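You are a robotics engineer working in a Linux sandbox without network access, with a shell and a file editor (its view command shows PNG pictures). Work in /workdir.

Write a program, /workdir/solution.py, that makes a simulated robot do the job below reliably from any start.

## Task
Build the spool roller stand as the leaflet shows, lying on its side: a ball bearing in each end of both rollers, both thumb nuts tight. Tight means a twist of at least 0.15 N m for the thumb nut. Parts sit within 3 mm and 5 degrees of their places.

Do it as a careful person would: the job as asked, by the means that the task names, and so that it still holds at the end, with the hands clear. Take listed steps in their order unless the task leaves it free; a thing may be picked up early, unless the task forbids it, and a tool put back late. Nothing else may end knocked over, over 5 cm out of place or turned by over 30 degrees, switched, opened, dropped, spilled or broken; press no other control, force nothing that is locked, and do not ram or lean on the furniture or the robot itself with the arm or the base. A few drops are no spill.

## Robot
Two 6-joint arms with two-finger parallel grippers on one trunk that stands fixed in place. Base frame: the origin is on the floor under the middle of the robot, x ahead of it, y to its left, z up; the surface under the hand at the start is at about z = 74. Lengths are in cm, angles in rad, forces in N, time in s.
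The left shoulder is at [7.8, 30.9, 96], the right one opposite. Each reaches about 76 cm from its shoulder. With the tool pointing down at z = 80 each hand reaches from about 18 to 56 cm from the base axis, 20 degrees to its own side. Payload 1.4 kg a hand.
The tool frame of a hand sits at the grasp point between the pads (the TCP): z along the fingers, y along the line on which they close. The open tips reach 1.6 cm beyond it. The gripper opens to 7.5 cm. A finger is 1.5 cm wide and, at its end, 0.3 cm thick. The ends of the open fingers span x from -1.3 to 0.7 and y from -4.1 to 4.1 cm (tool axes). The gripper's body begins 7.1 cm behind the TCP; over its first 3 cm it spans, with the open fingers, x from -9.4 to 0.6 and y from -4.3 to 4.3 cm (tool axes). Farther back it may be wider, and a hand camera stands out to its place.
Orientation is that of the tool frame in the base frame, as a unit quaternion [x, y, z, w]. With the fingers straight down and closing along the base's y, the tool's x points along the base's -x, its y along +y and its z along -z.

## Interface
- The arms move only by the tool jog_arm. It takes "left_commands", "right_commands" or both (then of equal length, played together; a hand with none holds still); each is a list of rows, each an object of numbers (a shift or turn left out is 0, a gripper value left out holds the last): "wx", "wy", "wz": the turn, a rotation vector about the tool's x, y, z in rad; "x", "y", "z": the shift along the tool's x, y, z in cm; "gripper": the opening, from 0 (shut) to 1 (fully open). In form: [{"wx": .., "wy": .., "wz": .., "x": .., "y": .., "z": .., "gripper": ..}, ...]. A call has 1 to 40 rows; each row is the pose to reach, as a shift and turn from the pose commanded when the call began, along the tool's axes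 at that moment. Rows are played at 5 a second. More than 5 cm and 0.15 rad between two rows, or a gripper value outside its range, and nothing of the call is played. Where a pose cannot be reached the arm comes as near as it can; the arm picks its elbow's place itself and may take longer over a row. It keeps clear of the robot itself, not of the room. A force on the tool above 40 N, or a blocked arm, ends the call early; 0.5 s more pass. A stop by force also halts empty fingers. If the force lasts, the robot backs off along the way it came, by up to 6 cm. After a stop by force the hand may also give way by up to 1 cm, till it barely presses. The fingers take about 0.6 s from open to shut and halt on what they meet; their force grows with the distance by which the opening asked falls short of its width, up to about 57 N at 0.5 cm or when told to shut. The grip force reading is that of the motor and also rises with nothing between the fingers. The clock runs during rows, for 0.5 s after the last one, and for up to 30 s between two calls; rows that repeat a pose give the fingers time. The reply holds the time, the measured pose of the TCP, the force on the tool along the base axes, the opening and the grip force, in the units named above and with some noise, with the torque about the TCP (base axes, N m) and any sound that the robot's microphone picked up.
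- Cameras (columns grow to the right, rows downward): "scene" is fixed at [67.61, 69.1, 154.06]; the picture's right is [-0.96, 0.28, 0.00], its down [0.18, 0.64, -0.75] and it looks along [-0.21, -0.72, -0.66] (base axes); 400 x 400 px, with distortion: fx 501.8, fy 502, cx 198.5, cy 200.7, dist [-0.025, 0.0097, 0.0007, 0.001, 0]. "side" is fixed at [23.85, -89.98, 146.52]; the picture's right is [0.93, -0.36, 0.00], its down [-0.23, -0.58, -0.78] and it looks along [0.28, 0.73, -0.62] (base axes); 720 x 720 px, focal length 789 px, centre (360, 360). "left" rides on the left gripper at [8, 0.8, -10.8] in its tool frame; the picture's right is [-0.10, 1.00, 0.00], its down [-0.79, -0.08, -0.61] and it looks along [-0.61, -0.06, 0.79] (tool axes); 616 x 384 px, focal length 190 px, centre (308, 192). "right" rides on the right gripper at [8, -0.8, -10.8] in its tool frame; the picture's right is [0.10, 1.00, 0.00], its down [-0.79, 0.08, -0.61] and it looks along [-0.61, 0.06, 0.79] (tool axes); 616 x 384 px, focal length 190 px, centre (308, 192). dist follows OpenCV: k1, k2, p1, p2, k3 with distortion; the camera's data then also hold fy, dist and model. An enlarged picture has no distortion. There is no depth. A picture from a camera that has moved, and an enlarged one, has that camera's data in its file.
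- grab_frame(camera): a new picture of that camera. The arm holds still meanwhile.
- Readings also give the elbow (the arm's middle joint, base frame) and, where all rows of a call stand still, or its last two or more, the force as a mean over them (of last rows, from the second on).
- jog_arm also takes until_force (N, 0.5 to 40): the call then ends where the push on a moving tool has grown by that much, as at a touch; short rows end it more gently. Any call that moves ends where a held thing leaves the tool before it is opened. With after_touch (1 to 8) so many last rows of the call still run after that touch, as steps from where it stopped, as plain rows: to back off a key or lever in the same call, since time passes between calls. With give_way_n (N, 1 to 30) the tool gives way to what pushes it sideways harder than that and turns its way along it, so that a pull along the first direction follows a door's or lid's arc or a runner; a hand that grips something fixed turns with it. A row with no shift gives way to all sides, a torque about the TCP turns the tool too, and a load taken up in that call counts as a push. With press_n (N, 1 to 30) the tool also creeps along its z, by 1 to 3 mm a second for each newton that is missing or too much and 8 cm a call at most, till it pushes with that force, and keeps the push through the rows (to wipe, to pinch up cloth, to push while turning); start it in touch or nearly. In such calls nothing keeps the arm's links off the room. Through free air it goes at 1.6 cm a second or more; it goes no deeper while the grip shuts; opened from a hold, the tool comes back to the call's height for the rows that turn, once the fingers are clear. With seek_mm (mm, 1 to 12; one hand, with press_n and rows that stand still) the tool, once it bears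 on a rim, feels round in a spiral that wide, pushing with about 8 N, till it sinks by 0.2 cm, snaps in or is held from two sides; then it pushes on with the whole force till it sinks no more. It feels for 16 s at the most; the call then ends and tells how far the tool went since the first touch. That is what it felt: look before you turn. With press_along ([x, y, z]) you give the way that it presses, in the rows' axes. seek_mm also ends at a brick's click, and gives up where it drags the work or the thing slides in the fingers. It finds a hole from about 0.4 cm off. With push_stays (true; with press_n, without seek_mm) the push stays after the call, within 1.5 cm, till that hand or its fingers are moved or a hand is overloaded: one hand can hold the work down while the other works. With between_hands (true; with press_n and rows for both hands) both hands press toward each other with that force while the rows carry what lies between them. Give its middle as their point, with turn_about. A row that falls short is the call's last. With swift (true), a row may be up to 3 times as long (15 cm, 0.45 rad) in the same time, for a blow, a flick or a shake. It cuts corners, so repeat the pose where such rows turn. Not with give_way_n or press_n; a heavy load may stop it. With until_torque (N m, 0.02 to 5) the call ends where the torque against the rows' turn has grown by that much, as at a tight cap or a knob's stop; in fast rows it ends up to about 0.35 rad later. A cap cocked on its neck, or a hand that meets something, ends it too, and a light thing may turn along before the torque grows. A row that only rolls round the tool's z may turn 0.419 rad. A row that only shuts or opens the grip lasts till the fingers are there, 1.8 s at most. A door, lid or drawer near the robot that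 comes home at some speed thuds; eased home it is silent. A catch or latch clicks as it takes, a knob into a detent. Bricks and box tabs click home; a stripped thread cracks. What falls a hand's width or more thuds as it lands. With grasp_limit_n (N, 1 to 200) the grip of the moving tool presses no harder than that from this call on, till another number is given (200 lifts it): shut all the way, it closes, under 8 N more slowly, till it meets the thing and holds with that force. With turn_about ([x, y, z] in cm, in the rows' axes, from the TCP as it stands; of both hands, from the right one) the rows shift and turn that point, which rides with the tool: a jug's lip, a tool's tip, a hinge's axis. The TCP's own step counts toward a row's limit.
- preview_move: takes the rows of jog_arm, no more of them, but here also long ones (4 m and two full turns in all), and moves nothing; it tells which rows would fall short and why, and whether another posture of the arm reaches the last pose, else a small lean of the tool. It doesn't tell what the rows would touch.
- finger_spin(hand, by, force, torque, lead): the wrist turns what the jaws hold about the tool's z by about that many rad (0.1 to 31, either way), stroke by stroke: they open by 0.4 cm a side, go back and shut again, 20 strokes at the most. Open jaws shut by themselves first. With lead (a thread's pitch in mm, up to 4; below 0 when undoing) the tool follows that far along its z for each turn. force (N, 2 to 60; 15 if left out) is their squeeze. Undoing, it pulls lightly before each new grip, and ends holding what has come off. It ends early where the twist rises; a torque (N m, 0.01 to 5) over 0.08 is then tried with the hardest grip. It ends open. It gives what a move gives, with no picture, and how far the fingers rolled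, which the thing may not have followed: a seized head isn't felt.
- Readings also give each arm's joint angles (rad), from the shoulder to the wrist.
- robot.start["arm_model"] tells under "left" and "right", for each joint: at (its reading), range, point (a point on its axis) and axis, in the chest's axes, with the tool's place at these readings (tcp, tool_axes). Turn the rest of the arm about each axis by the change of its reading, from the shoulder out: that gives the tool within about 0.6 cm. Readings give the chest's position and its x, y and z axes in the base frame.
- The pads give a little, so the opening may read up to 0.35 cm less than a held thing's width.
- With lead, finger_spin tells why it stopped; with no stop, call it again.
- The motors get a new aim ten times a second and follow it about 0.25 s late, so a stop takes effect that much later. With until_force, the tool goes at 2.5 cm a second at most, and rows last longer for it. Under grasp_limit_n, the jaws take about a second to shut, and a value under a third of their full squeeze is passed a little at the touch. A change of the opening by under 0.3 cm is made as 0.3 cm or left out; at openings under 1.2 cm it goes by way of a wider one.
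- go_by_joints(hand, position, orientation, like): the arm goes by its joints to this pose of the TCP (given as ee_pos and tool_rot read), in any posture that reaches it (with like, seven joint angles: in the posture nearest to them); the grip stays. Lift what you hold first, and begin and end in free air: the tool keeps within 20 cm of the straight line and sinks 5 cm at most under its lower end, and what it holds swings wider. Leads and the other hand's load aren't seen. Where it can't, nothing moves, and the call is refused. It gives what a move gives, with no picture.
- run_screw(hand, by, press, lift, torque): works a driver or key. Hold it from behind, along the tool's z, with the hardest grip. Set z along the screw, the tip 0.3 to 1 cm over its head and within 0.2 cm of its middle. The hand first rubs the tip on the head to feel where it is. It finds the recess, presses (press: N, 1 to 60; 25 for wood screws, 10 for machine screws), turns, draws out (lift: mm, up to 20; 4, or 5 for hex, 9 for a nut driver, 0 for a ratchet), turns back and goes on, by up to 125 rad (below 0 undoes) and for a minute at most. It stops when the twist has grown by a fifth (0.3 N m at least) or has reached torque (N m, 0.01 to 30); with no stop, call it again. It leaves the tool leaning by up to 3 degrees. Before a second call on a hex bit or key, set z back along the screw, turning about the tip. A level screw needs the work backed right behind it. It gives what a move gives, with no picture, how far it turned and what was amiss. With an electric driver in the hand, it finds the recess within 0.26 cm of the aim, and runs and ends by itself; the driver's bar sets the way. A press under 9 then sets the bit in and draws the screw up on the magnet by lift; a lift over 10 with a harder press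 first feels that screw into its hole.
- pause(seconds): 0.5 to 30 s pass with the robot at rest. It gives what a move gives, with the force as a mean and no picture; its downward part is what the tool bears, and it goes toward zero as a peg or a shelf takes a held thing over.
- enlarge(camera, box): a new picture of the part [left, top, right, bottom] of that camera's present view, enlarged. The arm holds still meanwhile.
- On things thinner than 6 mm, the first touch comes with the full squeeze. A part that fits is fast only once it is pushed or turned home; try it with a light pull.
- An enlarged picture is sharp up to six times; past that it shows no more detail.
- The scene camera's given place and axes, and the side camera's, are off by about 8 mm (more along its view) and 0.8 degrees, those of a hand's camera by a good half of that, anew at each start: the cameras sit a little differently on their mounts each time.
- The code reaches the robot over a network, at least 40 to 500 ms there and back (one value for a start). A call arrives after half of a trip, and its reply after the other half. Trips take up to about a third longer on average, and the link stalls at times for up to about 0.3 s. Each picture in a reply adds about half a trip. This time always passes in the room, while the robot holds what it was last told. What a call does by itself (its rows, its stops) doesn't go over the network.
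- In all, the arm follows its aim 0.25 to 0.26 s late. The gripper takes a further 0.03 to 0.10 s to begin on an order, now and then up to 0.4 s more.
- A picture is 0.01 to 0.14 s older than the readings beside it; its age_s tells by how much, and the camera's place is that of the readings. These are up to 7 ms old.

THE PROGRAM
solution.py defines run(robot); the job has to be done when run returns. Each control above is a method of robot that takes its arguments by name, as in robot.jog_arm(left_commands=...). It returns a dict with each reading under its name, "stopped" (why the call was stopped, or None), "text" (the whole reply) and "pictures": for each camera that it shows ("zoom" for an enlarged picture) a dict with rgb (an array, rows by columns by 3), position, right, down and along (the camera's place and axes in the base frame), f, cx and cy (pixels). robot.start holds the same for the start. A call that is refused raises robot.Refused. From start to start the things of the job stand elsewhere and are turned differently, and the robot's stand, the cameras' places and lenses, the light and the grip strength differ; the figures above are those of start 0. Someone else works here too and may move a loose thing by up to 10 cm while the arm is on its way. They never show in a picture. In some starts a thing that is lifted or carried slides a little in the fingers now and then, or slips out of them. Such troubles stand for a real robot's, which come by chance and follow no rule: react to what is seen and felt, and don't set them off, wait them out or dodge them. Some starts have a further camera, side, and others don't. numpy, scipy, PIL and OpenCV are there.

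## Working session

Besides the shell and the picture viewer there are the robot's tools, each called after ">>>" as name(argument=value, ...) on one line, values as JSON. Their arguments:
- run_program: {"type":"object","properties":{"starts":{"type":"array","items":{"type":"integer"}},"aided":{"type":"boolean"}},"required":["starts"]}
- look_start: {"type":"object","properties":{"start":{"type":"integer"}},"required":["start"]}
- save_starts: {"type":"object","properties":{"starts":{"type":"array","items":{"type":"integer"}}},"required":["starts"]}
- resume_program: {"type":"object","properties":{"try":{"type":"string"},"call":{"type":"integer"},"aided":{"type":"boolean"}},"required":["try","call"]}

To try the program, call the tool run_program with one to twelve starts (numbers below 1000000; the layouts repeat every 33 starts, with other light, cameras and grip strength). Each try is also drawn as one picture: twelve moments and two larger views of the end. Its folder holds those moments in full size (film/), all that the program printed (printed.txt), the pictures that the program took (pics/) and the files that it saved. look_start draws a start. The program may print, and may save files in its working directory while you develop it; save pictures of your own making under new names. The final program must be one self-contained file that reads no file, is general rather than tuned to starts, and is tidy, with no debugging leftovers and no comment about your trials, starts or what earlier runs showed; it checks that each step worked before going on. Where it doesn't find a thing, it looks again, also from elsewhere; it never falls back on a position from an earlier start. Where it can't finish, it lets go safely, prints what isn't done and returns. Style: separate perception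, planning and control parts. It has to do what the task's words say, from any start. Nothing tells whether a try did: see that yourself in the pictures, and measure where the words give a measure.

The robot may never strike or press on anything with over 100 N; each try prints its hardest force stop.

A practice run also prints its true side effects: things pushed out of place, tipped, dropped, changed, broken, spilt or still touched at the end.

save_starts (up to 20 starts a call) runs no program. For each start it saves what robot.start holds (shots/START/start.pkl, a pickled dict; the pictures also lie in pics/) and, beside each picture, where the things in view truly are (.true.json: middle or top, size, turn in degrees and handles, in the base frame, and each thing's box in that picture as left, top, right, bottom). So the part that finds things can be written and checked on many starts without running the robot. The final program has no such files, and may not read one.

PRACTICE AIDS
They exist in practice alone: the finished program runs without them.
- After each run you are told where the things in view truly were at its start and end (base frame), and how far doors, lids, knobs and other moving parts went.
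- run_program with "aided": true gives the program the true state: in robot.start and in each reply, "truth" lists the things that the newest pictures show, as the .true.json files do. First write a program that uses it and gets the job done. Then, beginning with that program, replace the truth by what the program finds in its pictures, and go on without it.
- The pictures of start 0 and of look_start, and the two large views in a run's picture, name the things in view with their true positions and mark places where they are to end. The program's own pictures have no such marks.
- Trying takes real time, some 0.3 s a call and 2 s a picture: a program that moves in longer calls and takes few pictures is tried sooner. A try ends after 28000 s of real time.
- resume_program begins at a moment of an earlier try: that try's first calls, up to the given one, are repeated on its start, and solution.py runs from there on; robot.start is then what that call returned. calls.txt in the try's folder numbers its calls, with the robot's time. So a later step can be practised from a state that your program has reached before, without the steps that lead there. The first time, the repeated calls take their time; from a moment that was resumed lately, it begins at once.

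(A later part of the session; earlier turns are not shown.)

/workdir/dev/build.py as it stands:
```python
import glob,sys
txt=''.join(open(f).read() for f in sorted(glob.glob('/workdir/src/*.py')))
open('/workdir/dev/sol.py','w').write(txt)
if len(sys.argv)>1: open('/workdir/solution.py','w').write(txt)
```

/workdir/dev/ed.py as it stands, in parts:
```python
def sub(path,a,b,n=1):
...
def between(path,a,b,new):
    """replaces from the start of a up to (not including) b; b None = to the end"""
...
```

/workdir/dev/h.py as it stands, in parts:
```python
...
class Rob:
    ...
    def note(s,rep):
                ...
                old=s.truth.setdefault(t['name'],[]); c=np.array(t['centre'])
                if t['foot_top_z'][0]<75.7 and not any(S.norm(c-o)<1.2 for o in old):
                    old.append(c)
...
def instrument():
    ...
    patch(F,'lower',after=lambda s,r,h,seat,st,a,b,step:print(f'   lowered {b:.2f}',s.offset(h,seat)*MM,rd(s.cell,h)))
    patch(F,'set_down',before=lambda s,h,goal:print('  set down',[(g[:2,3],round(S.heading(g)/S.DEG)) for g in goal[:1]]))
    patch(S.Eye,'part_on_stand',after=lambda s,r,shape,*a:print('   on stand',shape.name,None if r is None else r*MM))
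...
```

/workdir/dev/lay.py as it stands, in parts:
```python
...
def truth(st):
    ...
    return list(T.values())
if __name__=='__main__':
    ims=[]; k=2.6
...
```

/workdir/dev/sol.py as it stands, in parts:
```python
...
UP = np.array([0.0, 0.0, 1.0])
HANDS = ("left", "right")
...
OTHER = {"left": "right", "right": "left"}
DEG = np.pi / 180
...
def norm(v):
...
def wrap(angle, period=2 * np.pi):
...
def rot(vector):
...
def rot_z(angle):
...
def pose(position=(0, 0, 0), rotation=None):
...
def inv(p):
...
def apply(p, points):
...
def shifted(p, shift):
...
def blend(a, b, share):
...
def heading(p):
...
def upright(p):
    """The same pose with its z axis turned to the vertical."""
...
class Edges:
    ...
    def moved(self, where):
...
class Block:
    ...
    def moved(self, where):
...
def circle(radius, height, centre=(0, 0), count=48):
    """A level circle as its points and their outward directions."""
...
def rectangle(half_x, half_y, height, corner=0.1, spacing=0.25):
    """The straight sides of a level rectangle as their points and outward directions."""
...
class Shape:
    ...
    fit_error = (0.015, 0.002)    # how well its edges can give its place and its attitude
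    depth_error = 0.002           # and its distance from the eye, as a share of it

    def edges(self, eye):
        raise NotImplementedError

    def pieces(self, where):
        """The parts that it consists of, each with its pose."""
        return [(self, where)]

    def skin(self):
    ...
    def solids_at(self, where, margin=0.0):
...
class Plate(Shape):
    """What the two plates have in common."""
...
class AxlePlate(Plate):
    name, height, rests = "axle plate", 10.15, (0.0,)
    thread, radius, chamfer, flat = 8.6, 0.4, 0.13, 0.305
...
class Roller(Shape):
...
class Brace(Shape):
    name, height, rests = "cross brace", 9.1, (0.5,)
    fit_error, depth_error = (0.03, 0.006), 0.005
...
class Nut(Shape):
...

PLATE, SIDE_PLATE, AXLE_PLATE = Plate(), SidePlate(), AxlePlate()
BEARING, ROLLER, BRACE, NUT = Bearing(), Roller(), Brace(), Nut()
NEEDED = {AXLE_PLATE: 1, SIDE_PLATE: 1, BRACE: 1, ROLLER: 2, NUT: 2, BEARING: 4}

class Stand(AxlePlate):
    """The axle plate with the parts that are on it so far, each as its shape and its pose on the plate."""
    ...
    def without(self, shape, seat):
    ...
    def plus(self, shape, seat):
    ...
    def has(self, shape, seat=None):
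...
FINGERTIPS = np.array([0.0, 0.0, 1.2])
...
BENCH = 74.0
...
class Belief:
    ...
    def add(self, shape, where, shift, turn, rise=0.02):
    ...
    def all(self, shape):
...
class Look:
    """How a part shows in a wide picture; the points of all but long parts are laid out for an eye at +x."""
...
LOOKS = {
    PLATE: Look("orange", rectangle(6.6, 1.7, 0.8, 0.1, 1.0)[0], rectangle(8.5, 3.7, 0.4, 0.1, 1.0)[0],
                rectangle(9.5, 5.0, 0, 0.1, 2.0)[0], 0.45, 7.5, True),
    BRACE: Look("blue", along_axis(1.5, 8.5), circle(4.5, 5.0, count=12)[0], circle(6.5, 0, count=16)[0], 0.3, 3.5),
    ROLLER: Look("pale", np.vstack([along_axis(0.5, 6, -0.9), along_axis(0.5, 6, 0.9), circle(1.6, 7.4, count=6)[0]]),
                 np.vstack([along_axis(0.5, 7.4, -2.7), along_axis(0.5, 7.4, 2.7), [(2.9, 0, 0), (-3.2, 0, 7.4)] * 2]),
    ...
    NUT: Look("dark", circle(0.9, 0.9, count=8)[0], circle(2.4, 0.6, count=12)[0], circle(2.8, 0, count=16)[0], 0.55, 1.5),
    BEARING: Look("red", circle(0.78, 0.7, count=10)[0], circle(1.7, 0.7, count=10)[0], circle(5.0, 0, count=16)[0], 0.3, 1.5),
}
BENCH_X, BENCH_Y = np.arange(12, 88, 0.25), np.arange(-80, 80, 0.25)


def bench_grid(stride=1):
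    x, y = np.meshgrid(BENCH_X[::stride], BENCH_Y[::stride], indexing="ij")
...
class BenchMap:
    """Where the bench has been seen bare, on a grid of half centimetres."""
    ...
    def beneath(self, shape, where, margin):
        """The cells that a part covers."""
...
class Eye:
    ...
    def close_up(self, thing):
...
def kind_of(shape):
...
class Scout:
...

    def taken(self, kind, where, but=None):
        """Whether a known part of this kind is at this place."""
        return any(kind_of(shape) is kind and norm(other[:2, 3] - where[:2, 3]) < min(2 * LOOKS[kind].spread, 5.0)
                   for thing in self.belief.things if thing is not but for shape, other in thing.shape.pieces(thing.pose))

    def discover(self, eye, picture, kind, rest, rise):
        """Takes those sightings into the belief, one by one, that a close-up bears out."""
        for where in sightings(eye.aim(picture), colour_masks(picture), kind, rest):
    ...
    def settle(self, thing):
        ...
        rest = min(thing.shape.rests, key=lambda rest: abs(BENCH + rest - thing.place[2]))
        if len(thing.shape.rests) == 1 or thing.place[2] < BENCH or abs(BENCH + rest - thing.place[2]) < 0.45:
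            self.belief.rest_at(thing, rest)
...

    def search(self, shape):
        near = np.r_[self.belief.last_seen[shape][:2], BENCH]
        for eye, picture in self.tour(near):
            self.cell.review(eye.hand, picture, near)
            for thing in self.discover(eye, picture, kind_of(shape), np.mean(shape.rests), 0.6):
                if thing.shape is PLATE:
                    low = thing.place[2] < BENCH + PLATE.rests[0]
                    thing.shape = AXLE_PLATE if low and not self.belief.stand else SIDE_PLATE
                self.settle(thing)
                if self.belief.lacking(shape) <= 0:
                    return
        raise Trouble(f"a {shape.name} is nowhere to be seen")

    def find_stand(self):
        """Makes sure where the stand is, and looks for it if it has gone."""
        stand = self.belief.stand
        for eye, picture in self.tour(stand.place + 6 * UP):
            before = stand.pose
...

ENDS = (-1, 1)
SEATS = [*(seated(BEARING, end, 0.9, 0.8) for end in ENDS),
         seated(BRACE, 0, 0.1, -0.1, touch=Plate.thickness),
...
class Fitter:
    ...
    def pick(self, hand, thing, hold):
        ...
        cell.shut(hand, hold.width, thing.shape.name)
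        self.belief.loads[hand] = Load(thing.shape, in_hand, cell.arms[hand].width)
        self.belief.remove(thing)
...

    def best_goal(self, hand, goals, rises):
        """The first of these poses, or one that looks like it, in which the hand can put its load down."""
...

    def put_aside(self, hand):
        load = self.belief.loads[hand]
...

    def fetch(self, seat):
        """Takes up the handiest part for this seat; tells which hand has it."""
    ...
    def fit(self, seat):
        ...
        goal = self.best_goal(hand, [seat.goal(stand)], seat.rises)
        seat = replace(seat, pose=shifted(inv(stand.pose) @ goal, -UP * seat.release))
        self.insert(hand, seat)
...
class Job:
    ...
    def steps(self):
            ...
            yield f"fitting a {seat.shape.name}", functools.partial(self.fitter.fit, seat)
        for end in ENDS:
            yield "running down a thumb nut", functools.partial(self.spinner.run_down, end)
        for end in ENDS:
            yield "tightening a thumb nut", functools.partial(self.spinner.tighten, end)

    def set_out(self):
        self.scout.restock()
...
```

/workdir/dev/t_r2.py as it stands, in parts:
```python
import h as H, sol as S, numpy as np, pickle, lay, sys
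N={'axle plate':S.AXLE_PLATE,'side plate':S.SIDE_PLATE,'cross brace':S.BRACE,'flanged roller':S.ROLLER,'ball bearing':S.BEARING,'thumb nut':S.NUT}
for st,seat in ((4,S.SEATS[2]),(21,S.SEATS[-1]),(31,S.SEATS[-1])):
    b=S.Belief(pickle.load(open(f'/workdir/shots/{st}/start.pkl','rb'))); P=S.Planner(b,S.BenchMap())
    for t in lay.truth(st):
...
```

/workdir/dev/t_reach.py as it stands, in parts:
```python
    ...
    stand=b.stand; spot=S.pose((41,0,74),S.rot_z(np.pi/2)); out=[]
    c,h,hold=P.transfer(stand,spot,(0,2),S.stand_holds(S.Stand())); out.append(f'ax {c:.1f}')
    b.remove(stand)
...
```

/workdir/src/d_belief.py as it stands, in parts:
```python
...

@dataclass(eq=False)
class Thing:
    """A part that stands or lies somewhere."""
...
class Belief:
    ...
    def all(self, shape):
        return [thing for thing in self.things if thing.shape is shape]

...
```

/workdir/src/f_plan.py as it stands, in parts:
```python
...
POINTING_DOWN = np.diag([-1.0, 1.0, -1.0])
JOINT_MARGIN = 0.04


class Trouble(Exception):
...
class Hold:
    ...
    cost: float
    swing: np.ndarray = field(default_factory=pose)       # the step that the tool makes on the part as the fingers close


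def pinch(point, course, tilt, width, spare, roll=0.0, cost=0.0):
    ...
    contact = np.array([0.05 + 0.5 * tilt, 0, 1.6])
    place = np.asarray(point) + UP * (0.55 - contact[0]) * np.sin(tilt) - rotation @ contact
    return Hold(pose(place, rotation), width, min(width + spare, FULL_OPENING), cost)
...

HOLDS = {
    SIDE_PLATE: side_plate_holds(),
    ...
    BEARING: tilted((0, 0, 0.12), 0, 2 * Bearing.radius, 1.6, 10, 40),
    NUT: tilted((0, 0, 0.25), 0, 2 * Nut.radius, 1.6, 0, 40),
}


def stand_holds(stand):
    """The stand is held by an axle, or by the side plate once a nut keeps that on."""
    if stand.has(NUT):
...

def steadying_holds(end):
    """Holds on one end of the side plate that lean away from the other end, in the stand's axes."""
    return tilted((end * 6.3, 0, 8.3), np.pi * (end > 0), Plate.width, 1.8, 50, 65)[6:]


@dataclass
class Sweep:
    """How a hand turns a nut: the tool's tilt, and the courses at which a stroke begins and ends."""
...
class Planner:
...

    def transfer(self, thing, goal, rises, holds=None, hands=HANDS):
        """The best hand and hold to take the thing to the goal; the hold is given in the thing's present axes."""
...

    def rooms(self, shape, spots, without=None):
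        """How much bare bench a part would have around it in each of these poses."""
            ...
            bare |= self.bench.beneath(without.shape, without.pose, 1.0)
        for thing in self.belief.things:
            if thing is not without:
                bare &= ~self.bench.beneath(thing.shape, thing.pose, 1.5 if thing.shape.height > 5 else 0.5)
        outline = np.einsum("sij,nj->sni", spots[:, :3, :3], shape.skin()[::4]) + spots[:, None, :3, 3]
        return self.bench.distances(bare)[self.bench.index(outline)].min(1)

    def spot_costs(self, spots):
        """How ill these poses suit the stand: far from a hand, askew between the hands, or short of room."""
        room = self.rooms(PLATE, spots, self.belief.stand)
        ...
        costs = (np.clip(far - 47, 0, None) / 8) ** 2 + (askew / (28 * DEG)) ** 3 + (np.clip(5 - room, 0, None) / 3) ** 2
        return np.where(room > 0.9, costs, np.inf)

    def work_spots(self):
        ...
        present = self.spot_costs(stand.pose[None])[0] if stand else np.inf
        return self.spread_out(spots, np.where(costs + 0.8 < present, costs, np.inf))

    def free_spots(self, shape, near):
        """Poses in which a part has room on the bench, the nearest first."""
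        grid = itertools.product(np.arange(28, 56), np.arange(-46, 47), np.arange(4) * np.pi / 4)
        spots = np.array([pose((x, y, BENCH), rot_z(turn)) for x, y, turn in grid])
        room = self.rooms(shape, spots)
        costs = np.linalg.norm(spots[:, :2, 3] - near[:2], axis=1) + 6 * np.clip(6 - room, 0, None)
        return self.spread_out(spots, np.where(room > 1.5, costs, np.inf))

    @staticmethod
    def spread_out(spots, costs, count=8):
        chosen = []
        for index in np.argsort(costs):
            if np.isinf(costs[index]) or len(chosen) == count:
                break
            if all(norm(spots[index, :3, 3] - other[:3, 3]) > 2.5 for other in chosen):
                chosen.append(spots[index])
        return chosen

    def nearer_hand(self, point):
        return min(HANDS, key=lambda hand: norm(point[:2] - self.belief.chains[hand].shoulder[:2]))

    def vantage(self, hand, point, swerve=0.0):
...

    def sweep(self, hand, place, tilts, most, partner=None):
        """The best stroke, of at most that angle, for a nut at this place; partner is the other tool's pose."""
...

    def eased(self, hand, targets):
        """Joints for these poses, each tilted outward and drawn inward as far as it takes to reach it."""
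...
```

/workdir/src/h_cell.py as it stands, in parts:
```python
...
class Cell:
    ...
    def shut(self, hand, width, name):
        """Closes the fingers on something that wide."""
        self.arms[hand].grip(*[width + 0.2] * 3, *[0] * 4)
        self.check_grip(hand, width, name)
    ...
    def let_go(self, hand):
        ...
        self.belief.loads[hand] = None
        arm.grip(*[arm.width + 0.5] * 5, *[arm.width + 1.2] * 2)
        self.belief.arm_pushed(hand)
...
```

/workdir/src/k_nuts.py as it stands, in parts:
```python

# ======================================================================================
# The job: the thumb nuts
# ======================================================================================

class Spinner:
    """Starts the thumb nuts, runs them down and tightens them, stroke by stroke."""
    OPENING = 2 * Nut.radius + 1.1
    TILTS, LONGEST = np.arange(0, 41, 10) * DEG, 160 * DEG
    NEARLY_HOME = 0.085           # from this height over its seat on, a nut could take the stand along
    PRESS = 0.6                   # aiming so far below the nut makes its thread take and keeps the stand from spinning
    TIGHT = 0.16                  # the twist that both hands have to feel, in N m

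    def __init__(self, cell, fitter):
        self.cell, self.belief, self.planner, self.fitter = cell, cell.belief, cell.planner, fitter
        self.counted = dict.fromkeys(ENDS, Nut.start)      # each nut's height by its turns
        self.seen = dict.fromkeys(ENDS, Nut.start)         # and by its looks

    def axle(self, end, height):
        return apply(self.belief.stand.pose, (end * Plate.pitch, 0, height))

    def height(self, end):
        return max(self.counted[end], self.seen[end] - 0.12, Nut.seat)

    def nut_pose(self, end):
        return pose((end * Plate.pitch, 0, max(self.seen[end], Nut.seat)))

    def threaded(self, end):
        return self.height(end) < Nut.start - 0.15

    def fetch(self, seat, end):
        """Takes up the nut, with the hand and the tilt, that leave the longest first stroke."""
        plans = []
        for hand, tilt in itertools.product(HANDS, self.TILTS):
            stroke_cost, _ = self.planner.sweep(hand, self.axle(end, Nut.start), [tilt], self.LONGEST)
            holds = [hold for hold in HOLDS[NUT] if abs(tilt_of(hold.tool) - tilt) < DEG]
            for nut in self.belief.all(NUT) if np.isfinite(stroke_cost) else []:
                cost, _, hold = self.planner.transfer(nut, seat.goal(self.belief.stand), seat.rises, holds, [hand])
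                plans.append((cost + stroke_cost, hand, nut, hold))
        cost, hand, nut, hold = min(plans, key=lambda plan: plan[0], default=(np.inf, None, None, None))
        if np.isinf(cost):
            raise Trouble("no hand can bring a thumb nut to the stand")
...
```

```bash
cd /workdir && cat > /tmp/e3.py <<'EOF'
import sys; sys.path.insert(0,'/workdir/dev')
from ed import sub, between
sub('h_','grip(*[width + 0.2] * 3, *[0] * 4)','grip(*[width + 0.2] * 2, *[0] * 4)')
sub('h_','[arm.width + 0.5] * 5','[arm.width + 0.5] * 4')
# ---- shapes
sub('b_s','''    depth_error = 0.002           # and its distance from the eye, as a share of it

''','''    depth_error = 0.002           # and its distance from the eye, as a share of it
    inner = np.eye(4)             # the part's pose in these axes

    @property
    def part(self):
        return self

''')
sub('b_s','return [(self, where)]','return [(self.part, where @ self.inner)]')
sub('b_s','''PLATE, SIDE_PLATE, AXLE_PLATE =''','''class Fallen(Shape):
    """A part that has tipped over by some degrees toward +x."""

    def __init__(self, part, degrees, symmetry):
        self.upright, self.name, self.symmetry = part, part.name, symmetry
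        self.fit_error, self.depth_error = part.fit_error, part.depth_error
        rotation = rot([0, degrees * DEG, 0]) @ rot_z(np.pi / 2)
        corners = part.skin() @ rotation.T
        low, high = corners.min(0), corners.max(0)
        self.inner = pose(-np.r_[(low + high)[:2] / 2, low[2]], rotation)
        self.height, self.solids = high[2] - low[2], part.solids_at(self.inner)

    @property
    def part(self):
        return self.upright

    def edges(self, eye):
        return self.part.edges(apply(inv(self.inner), eye)).moved(self.inner)


PLATE, SIDE_PLATE, AXLE_PLATE =''')
sub('b_s','''NEEDED = {''','''LYING_ROLLER, LYING_BRACE = Fallen(ROLLER, 90, np.pi), Fallen(BRACE, 90, np.pi)
NEEDED = {''')
sub('d_','if thing.shape is shape]','if thing.shape.part is shape]')
# ---- looks
sub('e_','''circle(5.0, 0, count=16)[0], 0.3, 1.5),
''','''circle(5.0, 0, count=16)[0], 0.3, 1.5),
    LYING_BRACE: Look("blue", rectangle(3.4, 1.5, 0.8, 0.1, 0.8)[0], rectangle(5.4, 3.1, 0.4, 0.1, 1.0)[0],
                      rectangle(6.0, 4.0, 0, 0.1, 2.0)[0], 0.3, 4.0, True),
    LYING_ROLLER: Look("pale", rectangle(3.0, 0.8, 1.9, 0.1, 0.8)[0], rectangle(5.2, 3.0, 1.9, 0.1, 1.0)[0],
                       rectangle(6.0, 4.0, 0, 0.1, 2.0)[0], 0.3, 3.0, True),
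''')
# ---- holds
sub('f_','''as the fingers close
''','''as the fingers close
    part: np.ndarray = field(default_factory=pose)        # for a fallen part, its own axes as it is taken
''')
sub('f_','''    place = np.asarray(point) + UP * (0.55 - contact[0]) * np.sin(tilt) - rotation @ contact''','''    place = np.asarray(point) + UP * (0.55 - abs(contact[0])) * abs(np.sin(tilt)) - rotation @ contact''')
sub('f_','''HOLDS = {''','''def righting_holds(point, width, spare):
    """Holds on a fallen part, most of them so steep that the tool can swing through a right angle."""
    return [pinch(point, course, tilt * DEG, width, spare, cost=0.5 * (tilt < 0))
            for course in (0, np.pi) for tilt in (-35, -30, -25, 0, 20, 30, 35, 40, 45)]


HOLDS = {''')
sub('f_','''1.6, 0, 40),
}''','''1.6, 0, 40),
    LYING_BRACE: righting_holds((2.2, 0, 0.12), Brace.width, 1.8),
    LYING_ROLLER: righting_holds((3.55, 0, 1.1), 2 * Roller.flange_radius, 1.8),
}''')
between('f_','def steadying_holds','@dataclass\nclass Sweep','''def steadying_holds(end):
    """Holds on one end of the side plate that lean away from the other end, in the stand's axes."""
    return [pinch((end * 6.3, 0, 8.3), np.pi * (end > 0), tilt * DEG, Plate.width, 1.8, cost=((tilt - 50) / 22) ** 2)
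            for tilt in (30, 40, 50, 60)]


''')
between('f_','    def transfer(','    def rooms(','''    def transfer(self, thing, goal, rises, holds=None, hands=HANDS, way=None):
        """The cost, the hand and the hold, in the thing's axes, that take it to the goal best.

        At the goal it is upright, unless way is the shape that it has when fallen.
        """
        shape, way = thing.shape, way or thing.shape.part
        obstacles = self.obstacles([thing])
        holds = HOLDS[shape] if holds is None else holds
        starts, ends = equivalents(shape, thing.pose), equivalents(way, goal) @ way.inner @ inv(shape.inner)
        picks = starts @ np.array([hold.tool for hold in holds])[:, None]
        places = ends @ np.array([hold.tool @ hold.swing for hold in holds])[:, None]
        best = NO_PLAN
        for hand in hands:
            pick_costs, place_costs = self.reach_costs(hand, picks, (0, 3.5)), self.reach_costs(hand, places, rises)
            bounds = pick_costs.min(1) + place_costs.min(1) + [hold.cost for hold in holds]
            for k in np.argsort(bounds):
                if bounds[k] >= best[0]:
                    break
                hold = holds[k]
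                pick_cost, index = self.best_of(picks[k], pick_costs[k], hold.opening, obstacles)
                place_cost, _ = self.best_of(places[k], place_costs[k], hold.width + 0.7, obstacles)
                if pick_cost + place_cost + hold.cost < best[0]:
                    turn = inv(thing.pose) @ starts[index]
                    part = turn @ shape.inner if isinstance(shape, Fallen) else hold.part
                    best = pick_cost + place_cost + hold.cost, hand, replace(hold, tool=turn @ hold.tool, part=part)
        return best

''')
sub('f_','''JOINT_MARGIN = 0.04
''','''JOINT_MARGIN = 0.04
NO_PLAN = np.inf, None, None
''')
sub('f_','''        return np.where(room > 0.9, costs, np.inf)''','''        for thing in self.belief.things:
            if thing.shape.height < 5:
                local = np.einsum("sji,snj->sni", spots[:, :3, :3], apply(thing.pose, thing.shape.skin()[::7]) - spots[:, None, :3, 3])
                gaps = np.linalg.norm(np.clip(np.abs(local[..., :2]) - [Plate.length / 2, Plate.width / 2], 0, None), axis=-1)
                costs += (np.clip(5.5 - gaps.mean(1), 0, None) / 1.2) ** 2
        return np.where(room > 0.9, costs, np.inf)''')
sub('f_','"""How ill these poses suit the stand: far from a hand, askew between the hands, or short of room."""','"""How ill these poses suit the stand: far from a hand, askew, short of room, or in the way of low parts."""')
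between('f_','    def free_spots(','    def nearer_hand','''    def free_spots(self, shape, near):
        """Poses in which a part has room on the bench, the nearest first."""
        turns = np.arange(0, max(shape.symmetry, DEG), np.pi / 6)
        places = [(x, y, BENCH) for x, y in itertools.product(np.arange(28, 56), np.arange(-46, 47))]
        spots = np.array([pose(place, rot_z(turn)) for place in places for turn in turns]).reshape(len(places), -1, 4, 4)
        room = self.rooms(shape, spots.reshape(-1, 4, 4)).reshape(len(places), -1).min(1)
        costs = np.linalg.norm(spots[:, 0, :2, 3] - near[:2], axis=1) + 6 * np.clip(6 - room, 0, None)
        chosen = self.spread_out(spots[:, 0], np.where(room > 1.0, costs, np.inf), 5.0)
        return [spot @ pose(rotation=rot_z(turn)) for spot in chosen for turn in turns]

    @staticmethod
    def spread_out(spots, costs, apart, count=8):
        chosen = []
        for index in np.argsort(costs):
            if np.isinf(costs[index]) or len(chosen) == count:
                break
            if all(norm(spots[index, :3, 3] - other[:3, 3]) > apart for other in chosen):
                chosen.append(spots[index])
        return chosen

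''')
sub('f_','np.where(costs + 0.8 < present, costs, np.inf))','np.where(costs + 0.8 < present, costs, np.inf), 2.5)')
between('f_','    def sweep(','    def eased(','''    def sweep(self, hand, place, tilts, partner):
        """The cost of the best stroke for a nut at this place, and that stroke; partner is the other tool's pose."""
        obstacles = self.obstacles()
        step, most = 10 * DEG, 16
        courses = self.belief.chains[hand].bearing(place) + step * np.arange(-12, 13)
        best = np.inf, None
        for tilt in tilts:
            tools = np.array([nut_tool(place, course, tilt) for course in courses])
            costs = self.reach_costs(hand, tools, (-0.7, 2.5))
            for k in np.flatnonzero(np.isfinite(costs)):
                gap = min(self.clearance(tools[k], 2 * Nut.radius + 1.2, obstacles)[1],
                          self.gap_between((tools[k], partner), (4.0, Plate.width)) - 1.2)
                costs[k] += max(2 - gap, 0) if gap > 0.3 else np.inf
            for count in range(3, most + 1):
                means = np.convolve(costs, np.ones(count + 1) / (count + 1), "valid")
                cost = means.min() + 2 * (most / count - 1) + tilt ** 2
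                if cost < best[0]:
                    best = cost, Sweep(hand, tilt, courses[means.argmin() + count], courses[means.argmin()])
        return best

    def teamwork(self, stand, end):
        """How one hand steadies the stand while the other turns the nut at this end: cost, hold and sweep."""
        place = apply(stand, (end * Plate.pitch, 0, Nut.seat))
        hand = "left" if place[1] > stand[1, 3] else "right"
        best = NO_PLAN
        for hold in steadying_holds(-end):
            tools = stand @ hold.tool[None]
            cost, _ = self.best_of(tools, self.reach_costs(OTHER[hand], tools, (0, 3)), hold.opening, self.obstacles())
            if cost + hold.cost < best[0]:
                extra, sweep = self.sweep(hand, place, np.arange(10, 41, 10) * DEG, tools[0])
                best = min(best, (cost + hold.cost + extra, hold, sweep), key=lambda plan: plan[0])
        return best

    def arc(self, hand, start, centre, angle, step, sink=0.0):
        """Joints that turn the tool clockwise about the vertical through a point while it sinks."""
        shares = np.linspace(0, 1, int(abs(angle) / step) + 2)[1:]
        turns = np.array([pose(centre - UP * sink * share, rot_z(-angle * share)) for share in shares])
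        return self.eased(hand, turns @ pose(-centre) @ start)

''')
# ---- fitter
sub('j_','self.belief.loads[hand] = Load(thing.shape, in_hand, cell.arms[hand].width)','self.belief.loads[hand] = Load(thing.shape.part, in_hand @ hold.part, cell.arms[hand].width)')
between('j_','    def best_goal(','    def put_aside','''    def best_goal(self, hand, way, goals, rises):
        """The first of these poses, or one that looks like it, in which the hand can put its load down this way."""
        load, obstacles = self.belief.loads[hand], self.planner.obstacles()
        for goal in goals:
            tool = way.inner @ inv(load.pose)
            cost, best = self.planner.best_pose(hand, way, goal, tool, load.width + 1.0, rises, obstacles)
            if np.isfinite(cost):
                return best
        raise Trouble(f"the {way.name} cannot be put down as it is held")

    def set_down(self, hand, spots, way=None):
        """Puts the load on the bench, in the first of these poses that the hand reaches."""
        cell, load = self.cell, self.belief.loads[hand]
        way = way or load.shape
        goal = self.best_goal(hand, way, spots, (0.5, 2)) @ way.inner
        cell.park(OTHER[hand])
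        cell.come_down(hand, shifted(goal, 2 * UP) @ inv(load.pose))
        with contextlib.suppress(Missing):
            self.locate_load(hand)
        cell.nudge(hand, shifted(goal, UP) @ inv(load.pose))
        cell.rise(hand, goal[2, 3] - 0.25 - (cell.tool(hand) @ load.pose)[2, 3], 0.2)
        where = upright(cell.tool(hand) @ load.pose @ inv(way.inner))
        cell.let_go(hand)
        thing = self.belief.add(way, shifted(where, UP * (BENCH - where[2, 3])), 0.3, 0.05)
        cell.withdraw(hand)
        cell.locate(hand, thing, 0, 0)

''')
between('j_','    def fetch(self, seat):','        seat = replace(seat, pose=shifted(inv(stand.pose)','''    def fetch(self, shape, plan):
        """Takes up the handiest part of this shape, by the plan that each gives; tells which hand has it."""
        for _ in range(3):
            (_, hand, hold), thing = min(((plan(thing), thing) for thing in self.belief.all(shape)),
                                         key=lambda option: option[0][0])
            if hand:
                self.pick(hand, thing, hold)
                return hand
            self.relay(shape, plan)
        raise Trouble(f"no hand can bring a {shape.name} to the stand")

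    def relay(self, shape, plan):
        """Moves a part to where the plan works for it; if none can be moved, the stand has to make way."""
        for thing in self.belief.all(shape):
            for way in WAYS_ON.get(thing.shape, [thing.shape]):
                for spot in self.planner.free_spots(way, (thing.place + self.belief.stand.place) / 2):
                    _, hand, hold = self.planner.transfer(thing, spot, (0, 2), way=way)
                    if hand and plan(Thing(way, spot))[1]:
                        self.pick(hand, thing, hold)
                        return self.set_down(hand, [spot], way)
        self.settled = None
        raise Trouble(f"no hand can take the {shape.name}")

    def fit(self, seat):
        stand, self.seat = self.belief.stand, seat
        if stand.shape.has(seat.shape, seat.pose):
            return
        hand = self.belief.holder_of(type(seat.shape)) or self.fetch(
            seat.shape, lambda thing: self.planner.transfer(thing, seat.goal(stand), seat.rises))
        goal = self.best_goal(hand, seat.shape, [seat.goal(stand)], seat.rises)
''')
sub('j_','''ENDS = (-1, 1)
''','''WAYS_ON = {LYING_ROLLER: [ROLLER, LYING_ROLLER]}       # how a part may be put down on its way to the stand
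ENDS = (-1, 1)
''')
# ---- scout
between('i_','    def taken(','    def discover(','''    def taken(self, kind, where, but=None):
        """Whether a known part of this kind is at this place."""
        pieces = [piece for thing in self.belief.things if thing is not but for piece in thing.shape.pieces(thing.pose)]
        middles = [apply(other, UP * shape.height / 2) for shape, other in pieces if kind_of(shape) is kind.part]
        return any(norm(middle[:2] - where[:2, 3]) < min(2 * LOOKS[kind].spread, 5.0) for middle in middles)

''')
sub('i_','if len(thing.shape.rests) == 1 or thing.place[2] < BENCH or','if thing.shape is AXLE_PLATE or thing.place[2] < BENCH or')
between('i_','    def search(','    def find_stand','''    def search(self, shape):
        """Looks for a part, upright or fallen, beginning where it was seen last."""
        near = np.r_[self.belief.last_seen[shape][:2], BENCH]
        ways = [way for way in LOOKS if way.part is kind_of(shape)]
        for eye, picture in self.tour(near):
            self.cell.review(eye.hand, picture, near)
            for way in ways:
                for thing in self.discover(eye, picture, way, np.mean((shape if way is PLATE else way).rests), 0.6):
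                    if way is PLATE:
                        low = thing.place[2] < BENCH + PLATE.rests[0]
                        thing.shape = AXLE_PLATE if low and not self.belief.stand else SIDE_PLATE
                    self.settle(thing)
                    if self.belief.lacking(shape) <= 0:
                        return
        raise Trouble(f"a {shape.name} is nowhere to be seen")

''')
open('/workdir/src/k_nuts.py','w').write('''

# ======================================================================================
# The job: the thumb nuts
# ======================================================================================

class Spinner:
    """Starts a thumb nut, runs it down and tightens it, stroke by stroke, while the other hand steadies the stand."""
    OPENING = 2 * Nut.radius + 1.2
    NEARLY_HOME = 0.085           # a nut has to be this near its seat to count as tight
    SHORT_STROKE = 70 * DEG
    PRESS = 0.6                   # aiming so far below the nut makes its thread take
    TIGHT = 0.15                  # the twist, in N m, that the hands have to feel beyond that of a free nut

    def __init__(self, cell, fitter):
        self.cell, self.belief, self.planner, self.fitter = cell, cell.belief, cell.planner, fitter
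        self.counted = dict.fromkeys(ENDS, Nut.start)      # each nut's height by its turns
        self.seen = dict.fromkeys(ENDS, Nut.start)         # and by its looks

    def axle(self, end, height):
        return apply(self.belief.stand.pose, (end * Plate.pitch, 0, height))

    def height(self, end):
        return max(self.counted[end], self.seen[end] - 0.12, Nut.seat)

    def nut_pose(self, end):
        return pose((end * Plate.pitch, 0, max(self.seen[end], Nut.seat)))

    def fasten(self, end):
        cell, stand = self.cell, self.belief.stand
        _, hold, sweep = self.planner.teamwork(stand.pose, end)
        if sweep is None:
            self.fitter.settled = None
            raise Trouble("the hands cannot work on the stand together")
        hand, helper = sweep.hand, OTHER[sweep.hand]
        seat = seated(NUT, end, Nut.seat, Nut.start - Nut.seat)
        self.fitter.seat = replace(seat, pose=shifted(seat.pose, UP * seat.release))
        self.fitter.put_aside(helper)
        if not self.belief.loads[hand] and not stand.shape.has(NUT, self.nut_pose(end)):
            self.fetch(hand, seat, stand.pose @ hold.tool)
        cell.park(hand)
        self.steady(helper, hold)
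        if self.belief.loads[hand]:
            self.start(hand, end, seat)
        self.run_home(end, sweep)
        cell.withdraw(hand)
        cell.park(hand)
        cell.withdraw(helper)

    def fetch(self, hand, seat, partner):
        """Takes up a nut, at a tilt that leaves a long first stroke beside the other hand."""
        goal = seat.goal(self.belief.stand)
        holds = [replace(hold, cost=self.planner.sweep(hand, goal[:3, 3], [tilt_of(hold.tool)], partner)[0])
                 for hold in HOLDS[NUT][::2]]
        self.fitter.fetch(NUT, lambda nut: self.planner.transfer(nut, goal, seat.rises, holds, [hand]))

    def steady(self, hand, hold):
        """Takes the side plate by one end, and presses the stand lightly on the bench."""
        self.cell.reach_for(hand, self.belief.stand, hold, 3.5)
        self.cell.shut(hand, hold.width, SIDE_PLATE.name)
        self.cell.rise(hand, -0.3)
        self.belief.arm_pushed(hand)
        self.belief.loosen(self.belief.stand, 0.2, 0.02)

    def start(self, hand, end, seat):
        """Puts the nut in the fingers on its axle, and gives it its first stroke."""
        cell, load, stand = self.cell, self.belief.loads[hand], self.belief.stand
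        self.counted[end] = self.seen[end] = Nut.start
        _, sweep = self.planner.sweep(hand, self.axle(end, Nut.start), [tilt_of(inv(load.pose))], cell.tool(OTHER[hand]))
        if sweep is None:
            raise Trouble("the thumb nut cannot be turned as it is held")
        turn = sweep.first - course_of(stand.pose @ inv(load.pose))
        seat = replace(seat, pose=seat.pose @ pose(rotation=rot_z(turn)))
        self.fitter.approach(hand, seat)
        self.fitter.line_up(hand, seat)
        start = shifted(cell.tool(hand), UP * (seat.release - self.fitter.offset(hand, seat)[2]))
        cell.slide(hand, start, 0.2)
        self.belief.loads[hand] = None
        stand.shape = stand.shape.plus(NUT, self.nut_pose(end))
        self.stroke(hand, end, start, apply(start, load.pose[:3, 3]), sweep.span)

    def run_home(self, end, sweep):
        """Turns the nut till the fingers have twice met a firm twist; the last strokes are short."""
        free, firm = [], 0
        for _ in range(int(2 * np.pi * (self.height(end) - Nut.seat) / Nut.lead / sweep.span) + 10):
            to_go = 2 * np.pi * (self.height(end) - Nut.seat) / Nut.lead
            angle = min(max(to_go - 30 * DEG, self.SHORT_STROKE), sweep.span)
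            start, centre = self.wind_back(end, replace(sweep, first=sweep.last + angle))
            twist = self.stroke(sweep.hand, end, start, centre, angle)
            if self.height(end) > Nut.seat + self.NEARLY_HOME:
                free.append(twist)
            else:
                firm = firm + 1 if twist > self.TIGHT + np.median(free[-5:] or [0.05]) else 0
            if firm == 2:
                return
        raise Trouble("the thumb nut does not get tight")

    def wind_back(self, end, sweep):
        """Opens the fingers and takes them round to where a stroke begins; gives the tool's pose and its pivot."""
        cell, hand, arm = self.cell, sweep.hand, self.cell.arms[sweep.hand]
        target = nut_tool(self.axle(end, self.height(end)), sweep.first, sweep.tilt)
        if not arm.squeezing:
            cell.travel(hand, shifted(target, 2 * UP), self.OPENING)
            self.look(hand, end)
        elif not arm.arrive(self.planner.way_back(hand, target, self.axle(end, 0)), [KEEP, self.OPENING], 0.6):
            raise Trouble(f"the {hand} arm was held up")
        else:
            self.look(hand, end)
        for _ in range(2):
            target = nut_tool(self.axle(end, self.height(end)), sweep.first, sweep.tilt)
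            if norm(apply(target, FINGERTIPS) - apply(cell.tool(hand), FINGERTIPS)) > 0.22:
                cell.nudge(hand, target, gain=0.6)
        start, centre = cell.tool(hand), self.axle(end, self.height(end) + 0.9)
        return start, centre + start[:3, 1] * ((start[:3, 3] - centre) @ start[:3, 1])

    def stroke(self, hand, end, start, centre, angle):
        """Closes the fingers on the nut, presses and turns it; gives the twist between the hands at the end."""
        arm, short = self.cell.arms[hand], self.height(end) < Nut.seat + self.NEARLY_HOME / 2
        advance = Nut.lead * angle / (2 * np.pi)
        low = shifted(start, -UP * (0.1 if short else self.PRESS))
        path = np.vstack([self.planner.eased(hand, np.array([start] * 4 + [blend(start, low, 0.5), low])),
                          self.planner.arc(hand, low, centre, angle, 0.08 if short else 0.135, advance)])
        whole = arm.follow(path, arm.lag, [0] if arm.squeezing else [2 * Nut.radius + 0.2, 0])
        self.belief.arm_pushed(hand)
        self.cell.check_grip(hand, 2 * Nut.radius, NUT.name)
        if not whole:
            raise Trouble(f"the {hand} arm was held up")
        self.counted[end] -= advance
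        self.seen[end] -= advance
        return (arm.twist - float(arm.reply[OTHER[hand] + "_moment"][2])) / 2

    def look(self, hand, end):
        """Finds the stand, and how far the nut has got; one that is well on its thread cannot have gone."""
        eye, stand, seat = self.cell.eyes[hand], self.belief.stand, self.nut_pose(end)
        self.belief.loosen(stand, 0.1, 0.015)
        picture = eye.close_up(stand)
        self.cell.locate(hand, stand, 0, 0, [picture])
        step = eye.part_on_stand(NUT, seat, picture)
        if step is not None and abs(step[2]) < 0.4:
            self.seen[end] += 0.3 * (seat[2, 3] + step[2] - self.seen[end])
        elif self.height(end) > Nut.start - 0.15:
            stand.shape = stand.shape.without(NUT, seat)
            self.belief.lose(NUT, stand.pose @ seat)
            raise Missing("the thumb nut does not show on its axle")
''')
sub('f_','''    def eased(self, hand, targets):''','''    def way_back(self, hand, target, centre):
        """Joints that pause for the fingers to open, and then wind the tool back round a point and down on the target."""
        here, gate = self.belief.tool(hand), shifted(target, UP * self.RUN_IN)
        angle = wrap(course_of(target) - course_of(here) - np.pi / 2) + np.pi / 2
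        above = pose(centre, rot_z(-angle)) @ pose(-centre) @ gate
        return np.vstack([self.eased(hand, np.array([here] * 4)), self.line(hand, above, 0.7),
                          self.arc(hand, above, centre, -angle, 0.14),
                          self.run_in(hand, self.eased(hand, target[None])[0], self.BACK_OFF)])

    def eased(self, hand, targets):''')
between('l_','''        for end in ENDS:
            yield "running''','    def set_out','''        for end in ENDS:
            yield "fastening a thumb nut", functools.partial(self.spinner.fasten, end)

''')
sub('k_','''        if not arm.squeezing:
            cell.travel(hand, shifted(target, 2 * UP), self.OPENING)
            self.look(hand, end)
        elif not arm.arrive(self.planner.way_back(hand, target, self.axle(end, 0)), [KEEP, self.OPENING], 0.6):
            raise Trouble(f"the {hand} arm was held up")
        else:
            self.look(hand, end)
''','''        if not arm.squeezing:
            cell.travel(hand, shifted(target, 2 * UP), self.OPENING)
        elif not arm.arrive(self.planner.way_back(hand, target, self.axle(end, 0)), [KEEP, self.OPENING], 0.6):
            raise Trouble(f"the {hand} arm was held up")
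        self.look(hand, end)
''')
sub('/workdir/dev/h.py',"before=lambda s,h,goal:print('  set down'","before=lambda s,h,goal,*a:print('  set down'")
EOF
python3 /tmp/e3.py && python3 dev/build.py && cat > dev/t_plan.py <<'EOF'
"""offline: plans the whole job on true layouts"""
import h as H, sol as S, numpy as np, pickle, lay, sys, time
N={'axle plate':S.AXLE_PLATE,'side plate':S.SIDE_PLATE,'cross brace':S.BRACE,'flanged roller':S.ROLLER,'ball bearing':S.BEARING,'thumb nut':S.NUT}
def world(st):
    b=S.Belief(pickle.load(open(f'/workdir/shots/{st}/start.pkl','rb'))); M=S.BenchMap(); P=S.Planner(b,M)
    T=lay.truth(st); x0=min(t['centre'][0] for t in T)-5
    M.inland=M.cells[...,0]-min(x0,24); M.bare=(M.inland>0)&(M.cells[...,0]<76)
    for t in T:
        w=S.pose((*t['centre'][:2],t['foot_top_z'][0]),S.rot_z(t['yaw']*S.DEG))
        if t['name'] in N: b.add(N[t['name']],w,.1,.1)
        M.bare&=~np.all(np.abs(S.apply(S.inv(w),M.cells)[...,:2])<np.array(t['size'][:2])/2+.3,axis=-1)
    b.stand.shape=S.Stand()
    return b,M,P
def gone(b,M,t):
    b.remove(t)
    if t.place[2]<74.3: M.bare|=M.beneath(t.shape,t.pose,1.0)
if __name__=='__main__':
  for st in map(int,sys.argv[1:]) if sys.argv[1:] else range(33):
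    t0=time.time(); b,M,P=world(st); stand=b.stand; out=[]
    for spot in P.work_spots():
        c,h,hold=P.transfer(stand,spot,(0,2),S.stand_holds(stand.shape))
        if h: M.bare|=M.beneath(stand.shape,stand.pose,1.0); stand.pose=spot; out.append(f'ax {c:.1f}'); break
    out.append(f'({stand.place[0]:.0f},{stand.place[1]:.0f},{S.heading(stand.pose)/S.DEG%180:.0f}) {P.spot_costs(stand.pose[None])[0]:.1f} |')
    for seat in S.SEATS:
        o=[(P.transfer(t,seat.goal(stand),seat.rises),t) for t in b.all(seat.shape)]
        if o:
            p,t=min(o,key=lambda x:x[0][0]); gone(b,M,t)
            if p[0]>2: out.append(f'{seat.shape.name[:4]} {p[0]:.1f}')
        stand.shape=stand.shape.plus(seat.shape,seat.pose)
    for end in S.ENDS:
        c,hold,sw=P.teamwork(stand.pose,end)
        if not sw: out.append('NO TEAM'); continue
        seat=S.seated(S.NUT,end,9.3,.75); goal=seat.goal(stand); partner=stand.pose@hold.tool
        holds=[S.replace(x,cost=P.sweep(sw.hand,goal[:3,3],[S.tilt_of(x.tool)],partner)[0]) for x in S.HOLDS[S.NUT][::2]]
        plan=lambda t:P.transfer(t,goal,seat.rises,holds,[sw.hand])
        o=[(plan(t),t) for t in b.all(S.NUT)]; r=''
        if o:
            p,t=min(o,key=lambda x:x[0][0]); r=f'nut {p[0]:.1f}'+(f'@{S.tilt_of(t.pose@p[2].tool)/S.DEG:.0f}' if p[1] else '')
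            if not p[1]:
                ok=[(t,s) for t in b.all(S.NUT) for s in P.free_spots(S.NUT,(t.place+stand.place)/2) if P.transfer(t,s,(0,2))[1] and plan(S.Thing(S.NUT,s))[1]]
                r='relay'+(str(ok[0][1][:2,3]) if ok else ' FAILS')
                if ok: t=ok[0][0]
            gone(b,M,t)
        out.append(f'| {sw.hand[0]} {c:.1f} h{S.tilt_of(stand.pose@hold.tool)/S.DEG:.0f} t{sw.tilt/S.DEG:.0f} s{sw.span/S.DEG:.0f} {r}')
        stand.shape=stand.shape.plus(S.NUT,seat.pose)
    print(st,*out,f'{time.time()-t0:.0f}s',flush=True)
EOF
(python3 dev/t_plan.py $(seq 0 16) > /tmp/p1.txt 2>&1 &) ; python3 dev/t_plan.py $(seq 17 32) > /tmp/p2.txt 2>&1; sleep 15; cat /tmp/p1.txt /tmp/p2.txt
```

```text
0 ax 2.5 (33,2,90) 0.0 | | r 0.8 h60 t30 s160 nut 0.4@20 | l 0.7 h60 t30 s160 relay[ 44. -20.] 18s
1 ax 0.1 (35,-3,90) 0.5 | | r 0.7 h60 t30 s160 nut 0.5@20 | l 0.8 h60 t30 s160 nut 0.8@30 14s
2 ax 0.0 (33,-8,90) 0.3 | | r 0.7 h60 t30 s160 nut 0.4@20 | l 0.9 h60 t30 s160 nut 0.9@40 14s
3 ax 0.2 (33,-2,98) 0.2 | | r 0.8 h60 t30 s160 nut 1.5@40 | l 0.9 h60 t30 s160 nut 0.8@30 14s
4 ax 0.0 (33,-8,105) 1.0 | | r 0.9 h60 t30 s160 nut 0.5@20 | l 1.1 h50 t40 s160 nut 1.3@40 13s
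5 ax 0.2 (33,11,75) 1.6 | | r 1.1 h50 t40 s160 nut 0.7@30 | l 0.8 h60 t20 s160 relay[ 40. -14.] 17s
6 ax 0.3 (39,0,90) 0.1 | | r 0.8 h60 t30 s160 nut 0.6@30 | l 0.8 h60 t30 s160 nut 1.0@40 14s
7 ax 0.0 (33,-3,82) 0.0 | | r 0.9 h60 t30 s160 nut 0.4@20 | l 0.9 h50 t30 s160 nut 2.4@40 14s
8 ax 0.1 (42,0,90) 0.3 | | r 0.8 h60 t30 s160 nut 0.4@20 | l 0.8 h60 t30 s160 nut 0.4@20 15s
9 ax 0.1 (33,-3,82) 0.1 | | r 0.8 h60 t30 s160 nut 0.4@20 | l 0.9 h50 t30 s160 nut 1.2@40 15s
10 ax 0.0 (34,2,90) 0.0 | | r 0.8 h60 t30 s160 nut 0.4@20 | l 0.7 h60 t30 s160 nut 0.4@20 13s
11 ax 0.1 (33,-6,105) 0.6 | | r 0.9 h60 t30 s160 nut 1.3@20 | l 1.0 h50 t30 s160 nut 1.7@40 12s
12 ax 0.0 (38,0,90) 0.0 | | r 0.8 h60 t30 s160 nut 0.4@20 | l 0.8 h60 t30 s160 nut 0.4@20 12s
13 ax 0.0 (33,-7,90) 0.2 | | r 0.9 h50 t30 s160 nut 0.9@30 | l 0.9 h60 t30 s160 nut 1.5@40 14s
14 ax 0.0 (48,2,105) 1.2 | side 3.8 | r 1.2 h60 t30 s130 nut 0.9@30 | l 1.1 h50 t30 s160 nut 0.9@30 11s
15 ax 0.0 (35,-3,82) 0.0 | | r 0.8 h60 t30 s160 nut 0.4@20 | l 0.7 h60 t30 s160 nut 0.5@30 14s
17 ax 0.0 (34,2,90) 0.0 | | r 0.8 h60 t30 s160 nut 0.4@20 | l 0.7 h60 t30 s160 nut 0.5@20 15s
18 ax 0.3 (33,-4,90) 1.0 | | r 0.7 h60 t30 s160 nut 0.7@30 | l 0.8 h60 t30 s160 nut 1.3@30 13s
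19 ax 0.5 (33,-3,90) 0.0 | | r 0.7 h60 t30 s160 nut 0.4@20 | l 0.8 h60 t30 s160 nut 1.0@40 15s
20 ax 0.1 (33,-1,90) 0.0 | | r 0.7 h60 t30 s160 nut 0.4@20 | l 0.8 h60 t30 s160 relay[47. -9.] 16s
21 ax 0.2 (33,-1,82) 0.5 | side 13.5 | r 0.8 h60 t30 s160 nut 0.4@20 | l 0.9 h50 t30 s160 nut 0.9@30 14s
22 ax 1.8 (33,4,90) 0.0 | side 3.5 | r 0.8 h60 t30 s160 nut 0.4@20 | l 0.7 h60 t30 s160 nut 0.5@30 12s
23 ax 0.0 (37,0,90) 0.0 | | r 0.8 h60 t30 s160 nut 0.4@20 | l 0.8 h60 t30 s160 relay[ 34. -16.] 16s
24 ax 0.0 (33,1,90) 0.0 | | r 0.8 h60 t30 s160 nut 0.4@20 | l 0.7 h60 t30 s160 relay[ 33. -14.] 16s
25 ax 0.2 (33,8,98) 0.4 | | r 0.9 h60 t30 s160 nut 0.4@20 | l 0.7 h60 t30 s160 nut 1.5@40 12s
26 ax 0.0 (33,-6,90) 0.1 | | r 0.7 h60 t30 s160 nut 0.4@20 | l 0.8 h60 t30 s160 nut 0.4@20 14s
27 ax 0.0 (33,11,98) 0.7 | | r 0.9 h50 t30 s160 nut 1.0@30 | l 0.7 h60 t30 s160 nut 1.6@30 13s
28 ax 0.1 (33,-3,90) 0.0 | side 7.5 | r 0.7 h60 t30 s160 nut 1.0@40 | l 0.8 h60 t30 s160 nut 0.4@20 11s
29 ax 0.0 (37,0,90) 0.0 | | r 0.8 h60 t30 s160 nut 0.4@20 | l 0.8 h60 t30 s160 nut 0.4@20 11s
30 ax 0.1 (38,-4,75) 0.4 | | r 0.9 h60 t30 s160 nut 0.4@20 | l 0.9 h60 t30 s160 nut 0.4@20 16s
31 ax 0.3 (34,0,90) 0.0 | side 9.3 | r 0.7 h60 t30 s160 nut 0.4@20 | l 0.7 h60 t30 s160 nut 0.9@40 12s
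32 ax 0.2 (33,-12,82) 0.8 | | r 0.7 h60 t30 s160 nut 0.4@20 | l 0.9 h60 t30 s160 nut 1.0@40 13s
```

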